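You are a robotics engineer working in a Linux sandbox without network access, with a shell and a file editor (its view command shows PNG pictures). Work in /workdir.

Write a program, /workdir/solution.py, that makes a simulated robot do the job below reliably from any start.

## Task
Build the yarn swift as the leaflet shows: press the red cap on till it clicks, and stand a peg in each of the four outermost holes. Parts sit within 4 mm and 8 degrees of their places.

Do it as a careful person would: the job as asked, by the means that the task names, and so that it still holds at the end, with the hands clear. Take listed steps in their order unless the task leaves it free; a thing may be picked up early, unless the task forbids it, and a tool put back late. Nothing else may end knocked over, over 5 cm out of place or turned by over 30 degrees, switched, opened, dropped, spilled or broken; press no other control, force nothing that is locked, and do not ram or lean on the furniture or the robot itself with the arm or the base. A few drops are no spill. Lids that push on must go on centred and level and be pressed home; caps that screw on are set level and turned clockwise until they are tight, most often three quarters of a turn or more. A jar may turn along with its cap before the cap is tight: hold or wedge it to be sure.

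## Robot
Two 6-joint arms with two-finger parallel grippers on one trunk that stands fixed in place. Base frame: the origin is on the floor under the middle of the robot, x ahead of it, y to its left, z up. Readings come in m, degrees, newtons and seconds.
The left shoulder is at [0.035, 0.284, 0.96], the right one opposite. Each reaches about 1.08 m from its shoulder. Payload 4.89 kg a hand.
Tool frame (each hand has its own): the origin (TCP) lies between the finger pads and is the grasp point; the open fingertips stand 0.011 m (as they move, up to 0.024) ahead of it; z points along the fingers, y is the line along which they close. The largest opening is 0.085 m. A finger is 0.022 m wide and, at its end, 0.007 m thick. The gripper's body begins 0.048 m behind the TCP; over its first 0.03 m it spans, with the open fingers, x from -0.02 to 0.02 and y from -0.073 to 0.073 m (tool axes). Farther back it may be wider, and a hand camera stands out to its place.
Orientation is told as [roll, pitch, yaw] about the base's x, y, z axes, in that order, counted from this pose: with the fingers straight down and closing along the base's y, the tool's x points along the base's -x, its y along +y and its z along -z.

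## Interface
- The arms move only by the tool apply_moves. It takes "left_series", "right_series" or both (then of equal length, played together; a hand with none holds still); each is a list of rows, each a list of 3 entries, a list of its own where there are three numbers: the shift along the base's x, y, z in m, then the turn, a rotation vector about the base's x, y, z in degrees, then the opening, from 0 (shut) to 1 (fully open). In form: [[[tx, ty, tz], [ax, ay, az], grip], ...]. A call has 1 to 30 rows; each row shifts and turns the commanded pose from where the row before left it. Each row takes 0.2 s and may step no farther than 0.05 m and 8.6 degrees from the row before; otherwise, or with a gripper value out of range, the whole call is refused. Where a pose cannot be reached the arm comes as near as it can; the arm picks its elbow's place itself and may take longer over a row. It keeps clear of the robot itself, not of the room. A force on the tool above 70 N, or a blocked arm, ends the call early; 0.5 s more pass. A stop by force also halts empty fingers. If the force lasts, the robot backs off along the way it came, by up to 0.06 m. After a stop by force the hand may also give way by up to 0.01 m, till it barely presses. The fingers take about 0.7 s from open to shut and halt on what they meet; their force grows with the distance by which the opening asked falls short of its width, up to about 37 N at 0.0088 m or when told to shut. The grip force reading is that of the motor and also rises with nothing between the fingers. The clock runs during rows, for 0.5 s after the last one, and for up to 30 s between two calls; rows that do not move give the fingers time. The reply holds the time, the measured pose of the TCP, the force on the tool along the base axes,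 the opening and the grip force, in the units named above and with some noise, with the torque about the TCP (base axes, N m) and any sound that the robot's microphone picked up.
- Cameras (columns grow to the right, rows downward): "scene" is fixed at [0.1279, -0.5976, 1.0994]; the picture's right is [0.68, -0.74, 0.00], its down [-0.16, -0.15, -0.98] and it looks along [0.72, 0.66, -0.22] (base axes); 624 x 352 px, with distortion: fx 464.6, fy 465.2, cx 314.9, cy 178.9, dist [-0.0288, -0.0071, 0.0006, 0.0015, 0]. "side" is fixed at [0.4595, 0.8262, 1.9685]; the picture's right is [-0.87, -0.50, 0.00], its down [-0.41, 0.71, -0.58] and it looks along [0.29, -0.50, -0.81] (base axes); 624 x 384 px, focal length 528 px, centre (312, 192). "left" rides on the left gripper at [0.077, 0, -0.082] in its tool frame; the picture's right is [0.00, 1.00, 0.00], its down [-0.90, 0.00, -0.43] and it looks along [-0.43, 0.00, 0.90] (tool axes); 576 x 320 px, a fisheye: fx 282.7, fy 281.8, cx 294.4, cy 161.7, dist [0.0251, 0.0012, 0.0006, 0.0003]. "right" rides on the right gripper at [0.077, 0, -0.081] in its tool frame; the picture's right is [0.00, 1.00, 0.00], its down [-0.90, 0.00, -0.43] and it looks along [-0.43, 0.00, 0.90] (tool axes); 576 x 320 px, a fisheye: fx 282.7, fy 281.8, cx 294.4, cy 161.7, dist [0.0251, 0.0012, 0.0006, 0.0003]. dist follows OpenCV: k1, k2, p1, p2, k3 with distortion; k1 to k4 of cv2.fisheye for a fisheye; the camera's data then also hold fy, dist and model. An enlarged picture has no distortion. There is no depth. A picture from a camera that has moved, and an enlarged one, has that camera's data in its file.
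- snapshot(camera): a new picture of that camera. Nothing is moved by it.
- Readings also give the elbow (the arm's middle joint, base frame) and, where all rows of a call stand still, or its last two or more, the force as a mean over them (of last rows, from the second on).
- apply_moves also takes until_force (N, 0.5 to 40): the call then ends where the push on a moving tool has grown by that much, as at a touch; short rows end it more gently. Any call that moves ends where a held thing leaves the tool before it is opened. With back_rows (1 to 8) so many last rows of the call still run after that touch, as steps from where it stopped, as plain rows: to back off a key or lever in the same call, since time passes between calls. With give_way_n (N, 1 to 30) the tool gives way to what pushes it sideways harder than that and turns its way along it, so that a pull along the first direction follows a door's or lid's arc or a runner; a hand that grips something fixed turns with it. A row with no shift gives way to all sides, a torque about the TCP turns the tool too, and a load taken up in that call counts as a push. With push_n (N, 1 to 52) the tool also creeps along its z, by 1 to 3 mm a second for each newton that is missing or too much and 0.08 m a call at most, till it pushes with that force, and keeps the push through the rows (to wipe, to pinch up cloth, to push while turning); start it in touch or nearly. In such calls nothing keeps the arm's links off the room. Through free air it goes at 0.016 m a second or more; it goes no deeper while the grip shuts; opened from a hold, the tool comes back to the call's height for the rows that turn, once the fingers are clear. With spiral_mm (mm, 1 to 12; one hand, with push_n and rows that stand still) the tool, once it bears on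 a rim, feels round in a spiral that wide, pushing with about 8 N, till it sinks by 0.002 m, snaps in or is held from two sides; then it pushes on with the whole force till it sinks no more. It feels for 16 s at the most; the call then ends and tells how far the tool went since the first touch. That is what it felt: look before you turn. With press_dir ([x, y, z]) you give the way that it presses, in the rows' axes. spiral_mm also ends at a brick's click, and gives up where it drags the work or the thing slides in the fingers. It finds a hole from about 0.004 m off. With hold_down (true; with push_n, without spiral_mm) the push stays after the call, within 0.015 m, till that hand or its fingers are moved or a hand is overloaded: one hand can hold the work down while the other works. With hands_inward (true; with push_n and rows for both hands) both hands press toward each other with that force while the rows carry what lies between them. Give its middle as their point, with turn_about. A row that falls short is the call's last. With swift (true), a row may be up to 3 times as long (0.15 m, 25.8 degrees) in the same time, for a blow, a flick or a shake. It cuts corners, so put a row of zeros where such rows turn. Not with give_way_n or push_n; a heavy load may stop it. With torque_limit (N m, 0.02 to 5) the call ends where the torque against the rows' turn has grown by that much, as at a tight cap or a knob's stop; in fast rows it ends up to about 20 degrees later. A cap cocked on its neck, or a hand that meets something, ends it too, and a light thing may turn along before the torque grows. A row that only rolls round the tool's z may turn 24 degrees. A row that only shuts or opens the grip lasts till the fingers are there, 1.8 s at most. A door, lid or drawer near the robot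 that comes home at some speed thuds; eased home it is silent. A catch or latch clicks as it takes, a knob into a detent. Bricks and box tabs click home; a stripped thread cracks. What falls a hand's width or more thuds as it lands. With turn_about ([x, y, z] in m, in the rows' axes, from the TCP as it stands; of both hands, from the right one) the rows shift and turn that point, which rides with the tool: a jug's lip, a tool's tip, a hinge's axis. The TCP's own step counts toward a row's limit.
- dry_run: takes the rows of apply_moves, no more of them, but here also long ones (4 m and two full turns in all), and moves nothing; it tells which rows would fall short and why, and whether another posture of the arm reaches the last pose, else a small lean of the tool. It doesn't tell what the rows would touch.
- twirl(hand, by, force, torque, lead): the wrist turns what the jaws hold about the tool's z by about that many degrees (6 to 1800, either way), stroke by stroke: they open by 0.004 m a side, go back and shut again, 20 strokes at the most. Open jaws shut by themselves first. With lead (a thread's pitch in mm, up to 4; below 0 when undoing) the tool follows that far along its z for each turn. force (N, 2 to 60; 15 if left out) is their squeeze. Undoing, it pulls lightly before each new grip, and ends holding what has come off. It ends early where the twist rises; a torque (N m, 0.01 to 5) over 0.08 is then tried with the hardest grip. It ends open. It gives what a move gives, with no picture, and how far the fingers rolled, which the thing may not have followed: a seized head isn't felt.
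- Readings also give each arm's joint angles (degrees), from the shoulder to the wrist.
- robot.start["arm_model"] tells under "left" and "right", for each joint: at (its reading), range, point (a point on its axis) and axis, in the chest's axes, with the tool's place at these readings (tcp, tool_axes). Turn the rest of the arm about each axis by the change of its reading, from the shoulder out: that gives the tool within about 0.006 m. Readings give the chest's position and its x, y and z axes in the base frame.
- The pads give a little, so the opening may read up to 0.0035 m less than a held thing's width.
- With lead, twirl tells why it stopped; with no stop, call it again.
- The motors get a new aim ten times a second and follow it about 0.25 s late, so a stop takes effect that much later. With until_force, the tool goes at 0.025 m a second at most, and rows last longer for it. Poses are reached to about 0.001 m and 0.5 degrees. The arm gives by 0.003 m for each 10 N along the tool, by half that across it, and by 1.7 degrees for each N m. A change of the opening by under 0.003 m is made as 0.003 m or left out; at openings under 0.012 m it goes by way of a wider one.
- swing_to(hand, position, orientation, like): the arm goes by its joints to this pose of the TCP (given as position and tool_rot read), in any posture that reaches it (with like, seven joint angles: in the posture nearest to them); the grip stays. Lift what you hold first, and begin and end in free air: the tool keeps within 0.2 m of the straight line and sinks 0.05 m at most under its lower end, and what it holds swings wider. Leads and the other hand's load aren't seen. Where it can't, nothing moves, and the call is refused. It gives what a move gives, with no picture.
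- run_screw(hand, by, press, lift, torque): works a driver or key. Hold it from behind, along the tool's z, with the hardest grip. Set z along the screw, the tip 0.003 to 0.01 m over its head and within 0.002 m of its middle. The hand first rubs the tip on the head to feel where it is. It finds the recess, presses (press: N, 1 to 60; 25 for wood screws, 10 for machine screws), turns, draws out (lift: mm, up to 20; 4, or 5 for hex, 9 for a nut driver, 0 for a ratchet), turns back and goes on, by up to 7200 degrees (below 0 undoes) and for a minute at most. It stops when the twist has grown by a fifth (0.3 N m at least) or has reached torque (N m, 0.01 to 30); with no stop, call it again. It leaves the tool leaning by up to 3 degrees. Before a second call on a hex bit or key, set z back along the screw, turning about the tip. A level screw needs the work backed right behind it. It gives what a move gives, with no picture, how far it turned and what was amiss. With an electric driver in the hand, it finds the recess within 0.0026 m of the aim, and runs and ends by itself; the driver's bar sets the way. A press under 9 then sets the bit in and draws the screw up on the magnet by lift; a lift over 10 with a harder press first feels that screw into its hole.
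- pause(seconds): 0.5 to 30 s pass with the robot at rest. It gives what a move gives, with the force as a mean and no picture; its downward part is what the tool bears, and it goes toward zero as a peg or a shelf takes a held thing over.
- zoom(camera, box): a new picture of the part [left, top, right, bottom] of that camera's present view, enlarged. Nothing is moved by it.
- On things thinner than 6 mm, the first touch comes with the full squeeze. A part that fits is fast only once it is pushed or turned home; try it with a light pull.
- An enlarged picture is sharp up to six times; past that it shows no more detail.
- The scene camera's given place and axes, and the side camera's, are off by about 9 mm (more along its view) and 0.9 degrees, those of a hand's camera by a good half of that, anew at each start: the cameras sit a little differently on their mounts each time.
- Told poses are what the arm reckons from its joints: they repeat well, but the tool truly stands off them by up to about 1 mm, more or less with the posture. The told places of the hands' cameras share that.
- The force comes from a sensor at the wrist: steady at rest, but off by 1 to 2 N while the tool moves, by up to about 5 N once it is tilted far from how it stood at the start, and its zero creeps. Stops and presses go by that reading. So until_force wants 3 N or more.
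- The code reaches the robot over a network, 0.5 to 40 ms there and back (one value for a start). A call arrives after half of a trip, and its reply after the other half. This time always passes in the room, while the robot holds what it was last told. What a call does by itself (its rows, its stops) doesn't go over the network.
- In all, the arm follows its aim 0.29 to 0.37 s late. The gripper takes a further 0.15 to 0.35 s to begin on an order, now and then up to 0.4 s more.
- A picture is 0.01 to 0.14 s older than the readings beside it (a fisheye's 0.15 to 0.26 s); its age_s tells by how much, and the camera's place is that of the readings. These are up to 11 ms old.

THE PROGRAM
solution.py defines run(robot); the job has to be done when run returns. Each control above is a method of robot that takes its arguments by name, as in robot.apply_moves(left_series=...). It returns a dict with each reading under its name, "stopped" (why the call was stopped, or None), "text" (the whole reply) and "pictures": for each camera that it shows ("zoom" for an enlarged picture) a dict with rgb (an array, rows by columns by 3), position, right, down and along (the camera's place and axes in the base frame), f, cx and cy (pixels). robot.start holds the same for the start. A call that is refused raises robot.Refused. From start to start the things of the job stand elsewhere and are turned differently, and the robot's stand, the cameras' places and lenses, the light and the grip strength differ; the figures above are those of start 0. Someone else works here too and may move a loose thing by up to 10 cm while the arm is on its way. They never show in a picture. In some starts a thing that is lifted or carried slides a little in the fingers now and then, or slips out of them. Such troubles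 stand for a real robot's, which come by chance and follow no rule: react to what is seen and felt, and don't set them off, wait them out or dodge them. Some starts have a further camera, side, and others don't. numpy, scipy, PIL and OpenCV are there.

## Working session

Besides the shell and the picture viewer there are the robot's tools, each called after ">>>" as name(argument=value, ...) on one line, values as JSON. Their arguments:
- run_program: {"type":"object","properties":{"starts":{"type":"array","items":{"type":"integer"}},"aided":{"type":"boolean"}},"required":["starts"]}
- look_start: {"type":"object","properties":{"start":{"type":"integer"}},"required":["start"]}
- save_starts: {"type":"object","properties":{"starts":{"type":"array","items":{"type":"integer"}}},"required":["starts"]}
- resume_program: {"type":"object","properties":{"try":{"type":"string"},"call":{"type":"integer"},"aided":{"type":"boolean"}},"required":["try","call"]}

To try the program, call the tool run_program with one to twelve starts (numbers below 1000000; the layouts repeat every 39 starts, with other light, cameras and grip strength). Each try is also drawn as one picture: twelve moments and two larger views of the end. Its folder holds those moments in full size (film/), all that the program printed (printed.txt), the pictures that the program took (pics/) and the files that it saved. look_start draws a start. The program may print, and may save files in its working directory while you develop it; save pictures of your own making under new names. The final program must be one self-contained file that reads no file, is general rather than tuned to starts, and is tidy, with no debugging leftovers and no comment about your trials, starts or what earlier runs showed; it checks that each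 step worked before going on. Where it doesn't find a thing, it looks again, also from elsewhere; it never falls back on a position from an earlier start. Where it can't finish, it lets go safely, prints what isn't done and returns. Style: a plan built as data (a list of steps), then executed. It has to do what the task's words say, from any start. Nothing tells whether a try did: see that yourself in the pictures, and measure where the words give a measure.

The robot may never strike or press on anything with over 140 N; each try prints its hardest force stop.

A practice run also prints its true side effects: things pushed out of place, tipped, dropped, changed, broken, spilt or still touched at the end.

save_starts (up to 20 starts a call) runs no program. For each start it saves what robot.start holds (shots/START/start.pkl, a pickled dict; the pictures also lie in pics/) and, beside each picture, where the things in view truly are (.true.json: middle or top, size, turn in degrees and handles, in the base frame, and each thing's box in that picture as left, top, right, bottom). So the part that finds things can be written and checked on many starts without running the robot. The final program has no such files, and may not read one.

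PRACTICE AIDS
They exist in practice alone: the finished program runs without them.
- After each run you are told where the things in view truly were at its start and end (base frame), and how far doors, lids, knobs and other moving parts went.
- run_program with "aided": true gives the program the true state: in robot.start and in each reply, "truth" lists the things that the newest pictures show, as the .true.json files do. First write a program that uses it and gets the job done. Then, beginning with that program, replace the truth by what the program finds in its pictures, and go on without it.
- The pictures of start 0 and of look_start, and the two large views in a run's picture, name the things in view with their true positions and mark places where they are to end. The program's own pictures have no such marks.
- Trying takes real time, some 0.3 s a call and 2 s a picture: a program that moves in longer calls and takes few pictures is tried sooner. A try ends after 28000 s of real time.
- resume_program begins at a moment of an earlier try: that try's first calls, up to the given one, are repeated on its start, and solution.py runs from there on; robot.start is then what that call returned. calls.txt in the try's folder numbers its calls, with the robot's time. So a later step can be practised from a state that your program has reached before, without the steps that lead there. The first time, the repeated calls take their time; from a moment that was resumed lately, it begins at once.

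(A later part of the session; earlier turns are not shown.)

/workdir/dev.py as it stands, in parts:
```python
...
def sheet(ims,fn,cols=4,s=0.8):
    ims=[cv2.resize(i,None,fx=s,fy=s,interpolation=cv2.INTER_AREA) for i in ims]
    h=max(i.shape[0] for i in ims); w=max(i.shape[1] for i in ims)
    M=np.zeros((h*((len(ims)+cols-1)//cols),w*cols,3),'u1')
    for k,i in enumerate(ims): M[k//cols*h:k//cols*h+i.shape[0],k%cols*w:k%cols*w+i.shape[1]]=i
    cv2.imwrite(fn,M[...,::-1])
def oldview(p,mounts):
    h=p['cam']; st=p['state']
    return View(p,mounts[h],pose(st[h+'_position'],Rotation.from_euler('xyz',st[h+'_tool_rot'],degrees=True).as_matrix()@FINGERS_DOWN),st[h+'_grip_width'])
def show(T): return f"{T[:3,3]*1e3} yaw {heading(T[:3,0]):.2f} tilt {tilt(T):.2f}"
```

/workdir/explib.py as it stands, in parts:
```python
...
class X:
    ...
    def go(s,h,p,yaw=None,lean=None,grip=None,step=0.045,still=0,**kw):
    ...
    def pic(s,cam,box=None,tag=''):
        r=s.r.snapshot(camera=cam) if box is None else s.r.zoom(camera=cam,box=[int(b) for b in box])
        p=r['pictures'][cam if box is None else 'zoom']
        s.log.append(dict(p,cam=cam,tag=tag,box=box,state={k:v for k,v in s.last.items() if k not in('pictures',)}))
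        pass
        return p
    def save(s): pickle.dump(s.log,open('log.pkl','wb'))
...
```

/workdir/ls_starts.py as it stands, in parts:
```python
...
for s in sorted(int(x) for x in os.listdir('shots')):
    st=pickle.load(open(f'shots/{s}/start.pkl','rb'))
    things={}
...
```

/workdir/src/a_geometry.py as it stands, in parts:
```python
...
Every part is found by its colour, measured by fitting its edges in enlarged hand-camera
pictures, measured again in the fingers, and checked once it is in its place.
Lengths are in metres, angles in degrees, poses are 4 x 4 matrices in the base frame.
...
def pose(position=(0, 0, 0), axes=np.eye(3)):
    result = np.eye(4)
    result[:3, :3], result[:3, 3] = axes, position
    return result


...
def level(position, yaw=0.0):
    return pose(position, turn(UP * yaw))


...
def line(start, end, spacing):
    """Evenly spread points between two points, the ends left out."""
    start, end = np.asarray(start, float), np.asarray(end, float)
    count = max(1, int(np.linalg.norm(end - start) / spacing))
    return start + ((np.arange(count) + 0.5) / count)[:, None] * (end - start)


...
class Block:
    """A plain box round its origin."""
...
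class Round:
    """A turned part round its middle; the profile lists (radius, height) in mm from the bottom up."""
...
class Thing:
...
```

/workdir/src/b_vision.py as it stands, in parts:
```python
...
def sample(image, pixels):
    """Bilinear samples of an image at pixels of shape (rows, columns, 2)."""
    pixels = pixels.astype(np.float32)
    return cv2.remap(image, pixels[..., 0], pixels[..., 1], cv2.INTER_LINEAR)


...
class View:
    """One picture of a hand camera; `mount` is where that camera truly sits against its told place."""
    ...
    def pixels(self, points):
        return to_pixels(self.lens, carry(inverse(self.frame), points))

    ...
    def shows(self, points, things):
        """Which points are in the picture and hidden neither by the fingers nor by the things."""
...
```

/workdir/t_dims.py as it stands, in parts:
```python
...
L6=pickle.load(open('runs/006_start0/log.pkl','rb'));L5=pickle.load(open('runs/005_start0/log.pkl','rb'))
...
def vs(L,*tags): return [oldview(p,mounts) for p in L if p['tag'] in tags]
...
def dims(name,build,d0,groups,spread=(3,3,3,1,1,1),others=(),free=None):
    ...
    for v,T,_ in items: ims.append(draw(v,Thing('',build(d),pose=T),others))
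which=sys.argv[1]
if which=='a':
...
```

View /workdir/tmp/a.png

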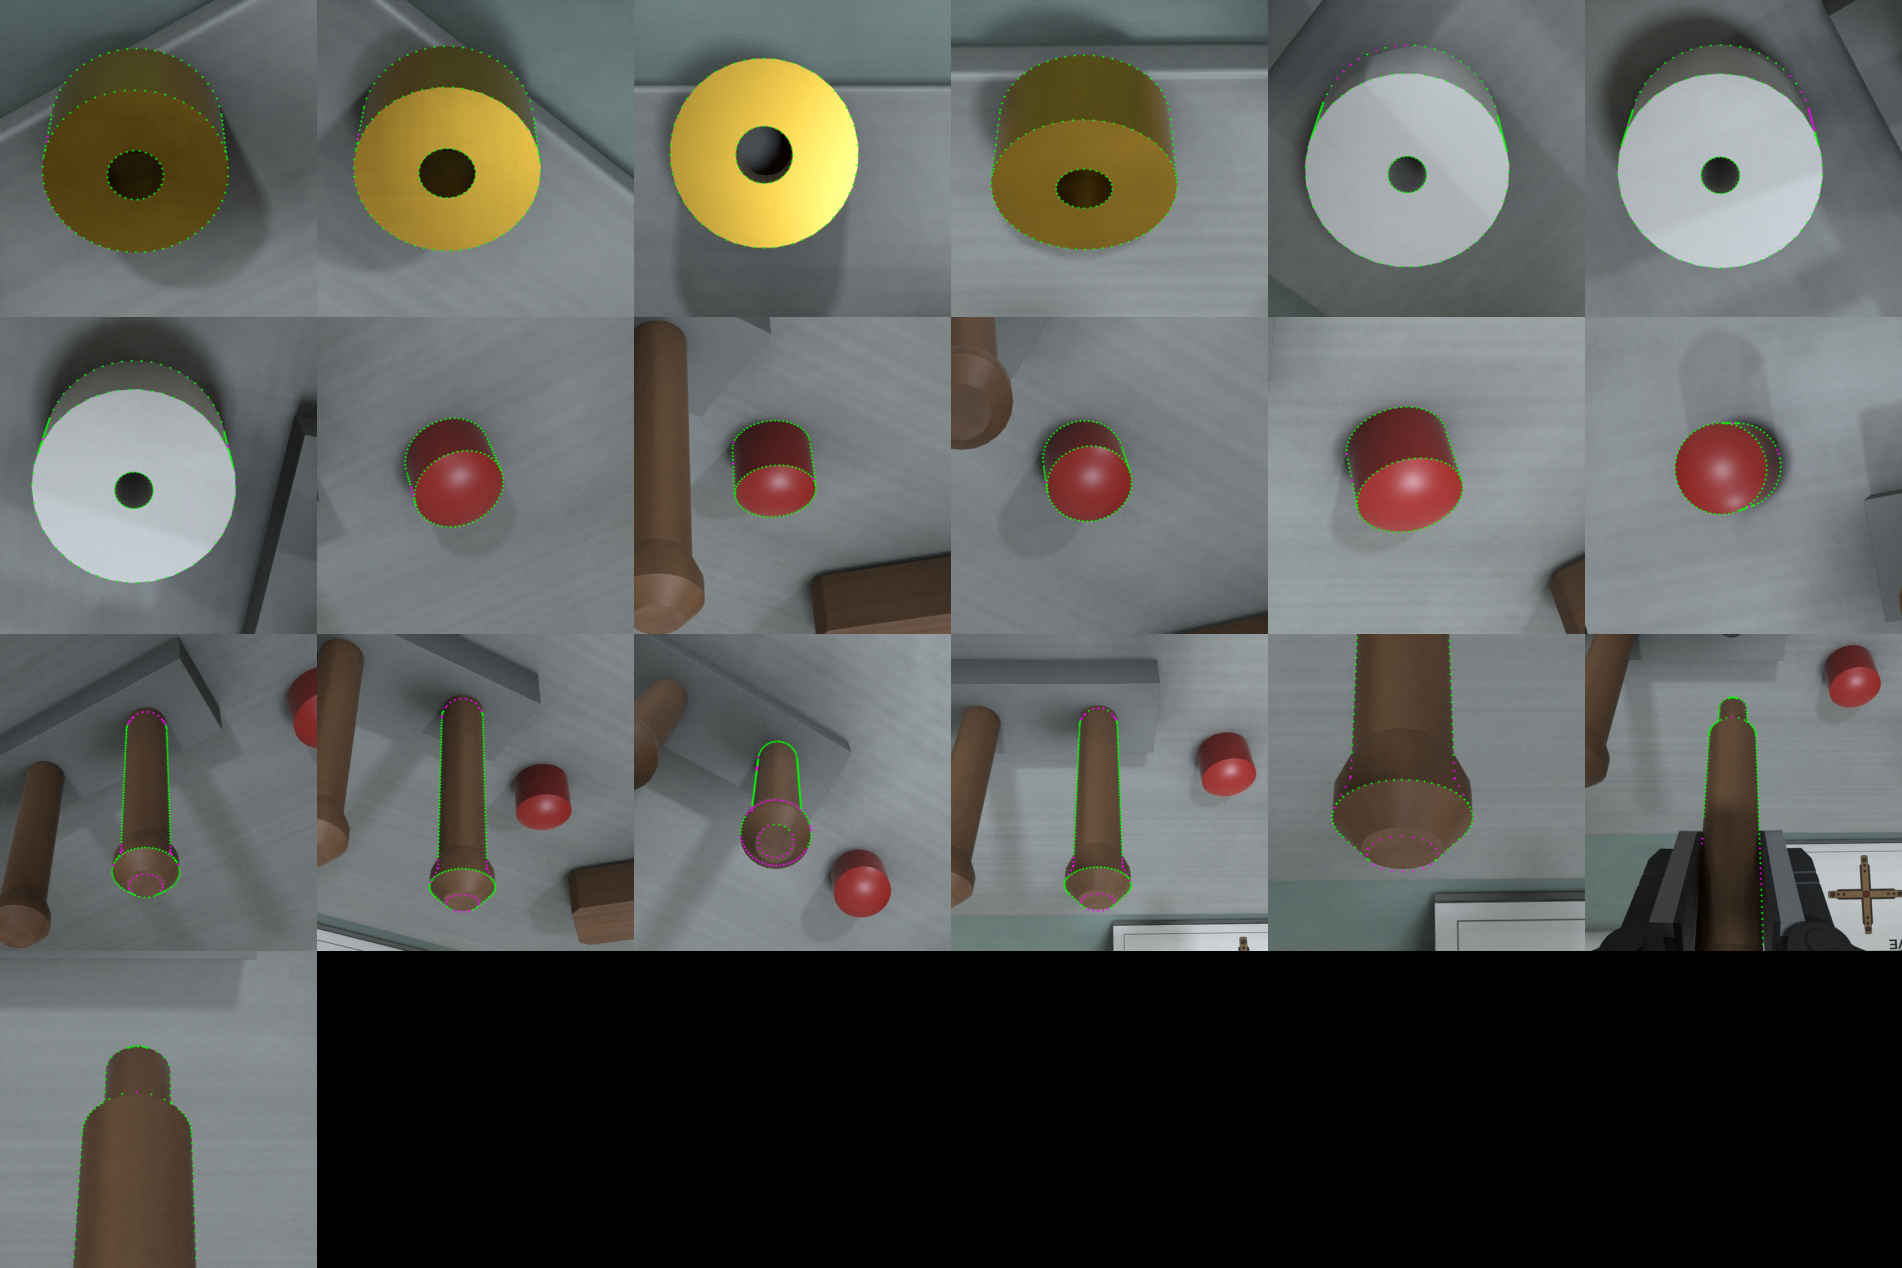

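```bash
cd /workdir; python3 - <<'E'
s=open('t_dims.py').read()
i=s.index("which=sys.argv[1]")
open('t_dims2.py','w').write(s[:i]+'''
RACK=Thing('',Block(.03,.19,.017),pose=level([.875,-.205,.758]))
which=sys.argv[1]
if which=='a':
  pegb=lambda d:Round([(d[6],0),(5,d[7]),(5,d[8]),(d[9],d[8]),(8,d[8]+d[10]),(8,d[0]),(d[1],d[2]),(d[1],d[3]),(d[4],d[5])])
  dims('peg',pegb,[87,10.5,93,98,6,104,3.5,2,16,7.9,.1],[(vs(L6,'peg'),level([0.875,-0.13,0.803])),(vs(L5,'peg','peghead')[:2],level([0.875,-0.13,0.803]))],others=[RACK],free=[0,1,2,3,4,8])
else:
  dims('arm',lambda d:Bar(d[:3],d[3],d[4],1,[(d[5],d[8]),(d[6],d[8]),(d[7],d[8])],d[9]),[340,30,18,5,31,100,125,150,11,9],[(vs(L6,'arm')+vs(L5,'armend','armmid'),level([.9,.413,.768]))])
sheet(ims,f'tmp/{which}.png',5,0.6)
''')
E
(python3 t_dims2.py a > tmp/a.txt 2>&1 &  python3 t_dims2.py b > tmp/b.txt 2>&1; wait); cat tmp/a.txt tmp/b.txt; python3 - <<'E'
from PIL import Image
a=Image.open('tmp/a.png');b=Image.open('tmp/b.png')
c=Image.open('runs/005_start0/pics/074_zoom.png').crop((290,150,470,350)).resize((540,600),Image.BICUBIC)
M=Image.new('RGB',(a.width+200,a.height+600)); M.paste(a,(0,0)); M.paste(b,(0,a.height)); M.paste(c,(1385,a.height)); M.save('tmp/a.png')
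E
```

```text
peg start 0.6 [ 875.66 -131.32  803.73] yaw -0.02 tilt 0.18
peg start 0.85 [ 875.21 -131.05  803.88] yaw 0.01 tilt 0.16
peg [ 87.67  10.5   94.05  98.9    6.   104.     3.5    2.    15.88   7.9    0.1 ] 1.3872253120165918 [ 875.67 -131.31  803.64] yaw 0.08 tilt 0.21
arm start 0.84 [900.33 412.77 769.15] yaw -0.21 tilt 0.16
arm [339.03  29.7   17.48   4.93  31.25  99.95 124.88 149.78  10.85   9.23] 1.4991844586935352 [900.2  412.8  769.42] yaw -0.21 tilt 0.35
```

View /workdir/tmp/a.png

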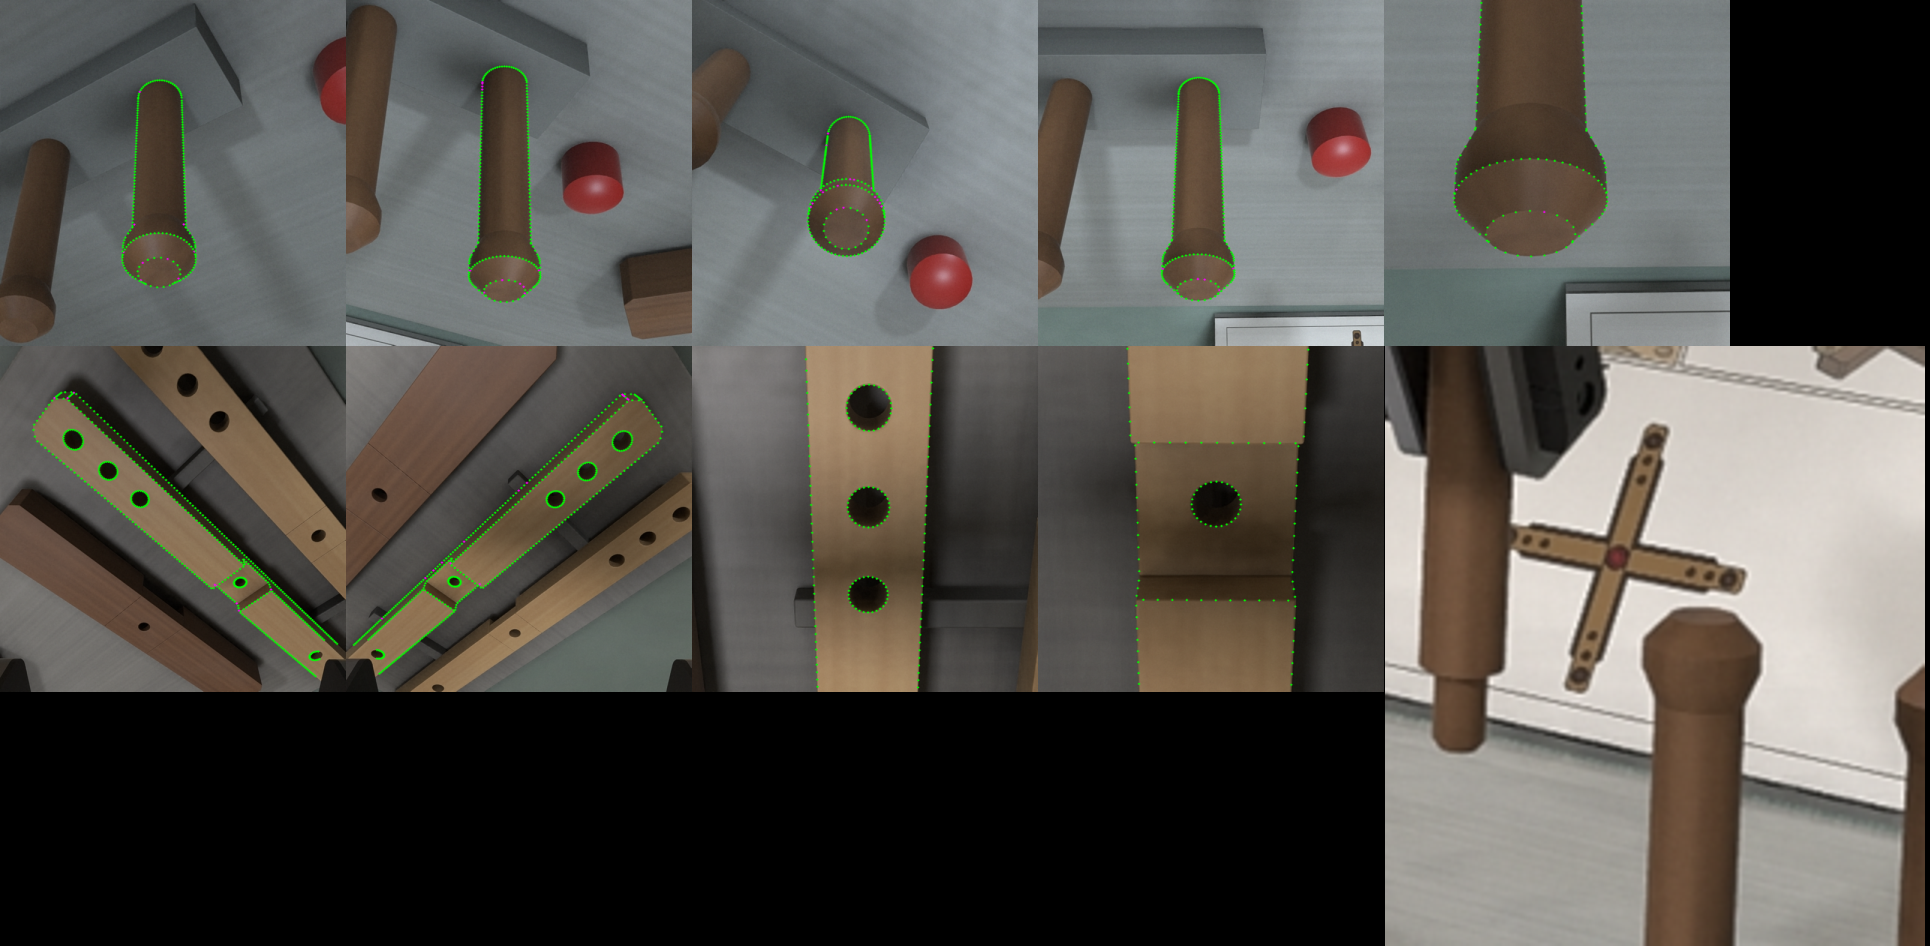

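```bash
cd /workdir; cat > truth.py <<'E'
import json,glob
def truth_of(s):
    things={}
    for f in glob.glob(f'shots/{s}/pics/*.true.json'):
        for t in json.load(open(f))['things']: things[(t['name'],tuple(t['centre']))]=t
    T=list(things.values())
    pegs=sorted([t['centre'] for t in T if t['name']=='yarn peg'],key=lambda c:c[1])
    sp=[round(pegs[-1][0]+0.01,3),round(pegs[-1][1]+0.225,3)]
    return T,sp
E
cat > t_col.py <<'E'
exec(open('dev.py').read()); from truth import *
import matplotlib; matplotlib.use('Agg'); import matplotlib.pyplot as plt
fig,ax=plt.subplots(1,2,figsize=(18,8))
col={'cross foot':'brown','swift hub':'b','brass collar':'gold','swift arm':'orange','yarn peg':'k','spindle cap':'r','table':'g','board':'grey'}
for s in range(20):
    st=pickle.load(open(f'shots/{s}/start.pkl','rb')); T,sp=truth_of(s)
    for h in('left','right'):
        v=View(st['pictures'][h],np.eye(4),pose(st[h+'_position'],FINGERS_DOWN),0.085)
        g=np.stack(np.meshgrid(np.arange(.66,1.0,.01),np.arange(-.4,.45,.01),[.75]),-1).reshape(-1,3)
        ok=v.shows(g,[])
        if ok.sum()<300: continue
        c=sample(v.rgb,v.pixels(g[ok])[None])[0]+4
        lg=np.log(c); grey=np.median(lg-lg.mean(1,keepdims=True),0); br=np.median(lg.mean(1))
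        things=T+[dict(name='table',centre=[sp[0]-.215,y,.74],yaw=0) for y in(-.2,0,.2)]+[dict(name='board',centre=[sp[0]-.14,sp[1]+y,.749],yaw=0) for y in(-.4,.1)]
        for t in things:
            if t['name'] not in col: continue
            p=np.array(t['centre']); a=np.radians(t['yaw']); d=np.array([np.cos(a),np.sin(a),0])
            P={'cross foot':[p+d*.07+UP*.012,p-d*.07+UP*.012],'swift arm':[p+d*.06+UP*.009,p-d*.06+UP*.009],'swift hub':[p+UP*.015+[.013,0,0]],'brass collar':[p+UP*.008+[-.01,0,0]],'yarn peg':[p+UP*.043]}.get(t['name'],[p])
            P=np.array(P); P=P[v.shows(P,[])]
            P=P[np.abs(v.pixels(P)[:,0]-288)<200] if len(P) else P
            if not len(P): continue
            l=np.log(sample(v.rgb,v.pixels(P)[None])[0]+4)-grey
            ax[0].scatter(l[:,0]-l[:,1],l[:,1]-l[:,2],c=col[t['name']],s=12)
            ax[1].scatter(l[:,0]-l[:,2],l.mean(1)-br,c=col[t['name']],s=12)
ax[0].set_xlabel('r-g');ax[0].set_ylabel('g-b');ax[0].grid();ax[1].grid();ax[1].set_xlabel('r-b');ax[1].set_ylabel('bright')
plt.tight_layout();plt.savefig('tmp/a.png',dpi=80)
E
python3 t_col.py
```

```text
Traceback (most recent call last):
  File "/workdir/t_col.py", line 2, in <module>
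    import matplotlib; matplotlib.use('Agg'); import matplotlib.pyplot as plt
    ^^^^^^^^^^^^^^^^^
ModuleNotFoundError: No module named 'matplotlib'
```

View /workdir/tmp/a.png

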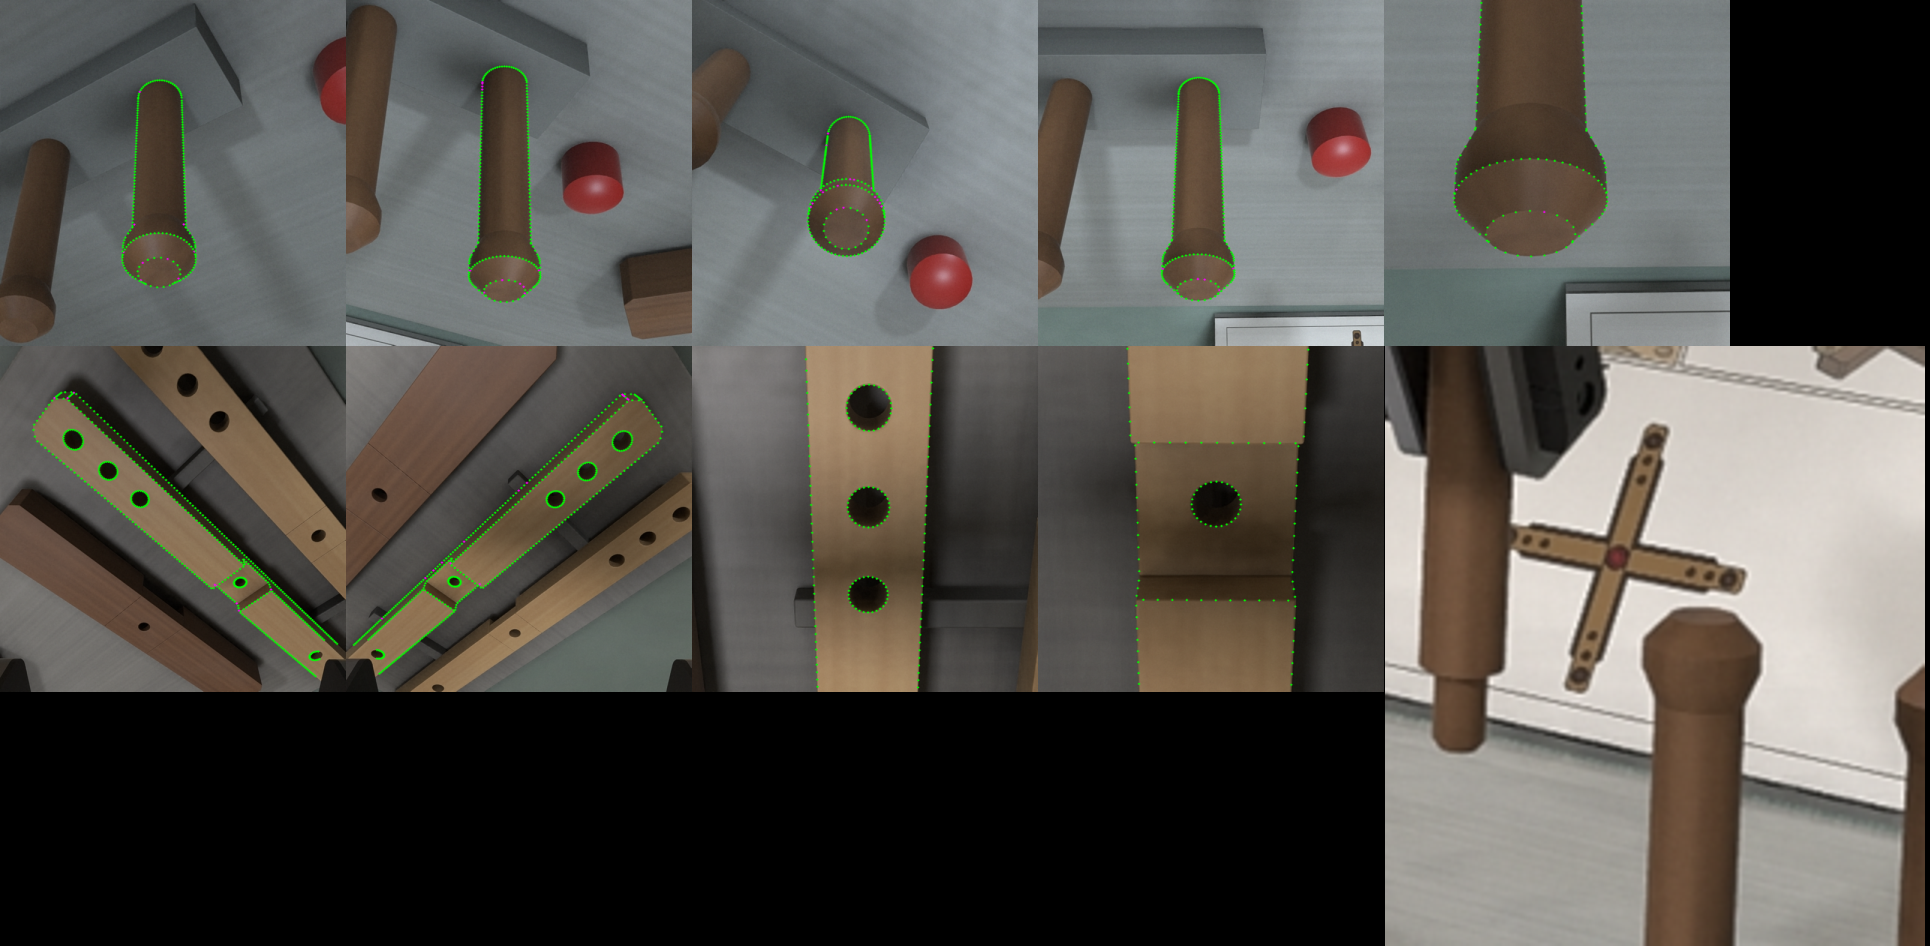

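```bash
cd /workdir; python3 - <<'E'
s=open('t_col.py').read()
s=s.replace("import matplotlib; matplotlib.use('Agg'); import matplotlib.pyplot as plt\nfig,ax=plt.subplots(1,2,figsize=(18,8))","""M=np.full((700,1400,3),255,'u1')
class Ax:
    def __init__(s,o):
        s.o=o
        for g in np.arange(-1,2.1,.25):
            cv2.line(M,s.p(g,-1),s.p(g,2.2),(200,200,200)if g else(0,0,0));cv2.line(M,s.p(-.5,g),s.p(2,g),(200,200,200)if g else(0,0,0))
            cv2.putText(M,str(g),s.p(g,-.7),0,.35,(0,0,0));cv2.putText(M,str(g),s.p(-.45,g),0,.35,(0,0,0))
    def p(s,x,y): return (int(s.o+(max(x,-.5)+.5)*270),int(500-y*240))
    def scatter(a,x,y,c,s):
        for i,j in zip(x,y): cv2.circle(M,a.p(i,j),3,c,-1)
ax=[Ax(0),Ax(700)]""")
s=s.replace("""'brown','swift hub':'b','brass collar':'gold','swift arm':'orange','yarn peg':'k','spindle cap':'r','table':'g','board':'grey'""","""(200,0,200),'swift hub':(255,0,0),'brass collar':(0,200,200),'swift arm':(0,130,255),'yarn peg':(0,0,0),'spindle cap':(0,0,255),'table':(0,160,0),'board':(130,130,130)""")
s=s[:s.index("ax[0].set_xlabel")]+"cv2.imwrite('tmp/a.png',M)\n"
open('t_col.py','w').write(s)
E
python3 t_col.py
cat explib.py - > solution.py <<'E'
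def run(robot):
    x=X(robot); A=np.array
    x.go('right',A([0.55,-0.45,1.05]),0,0)
    for h,s in(('left',1),('right',-1)):
        for p,lean in[((0.64,0.08*s,1.03),5),((0.79,0.22*s,1.03),5),((0.64,0.38*s,1.03),5)]:
            x.go(h,A(p),0,lean,still=1); x.pic(h,tag='survey')
    x.save()
E
```

```text
(no output)
```

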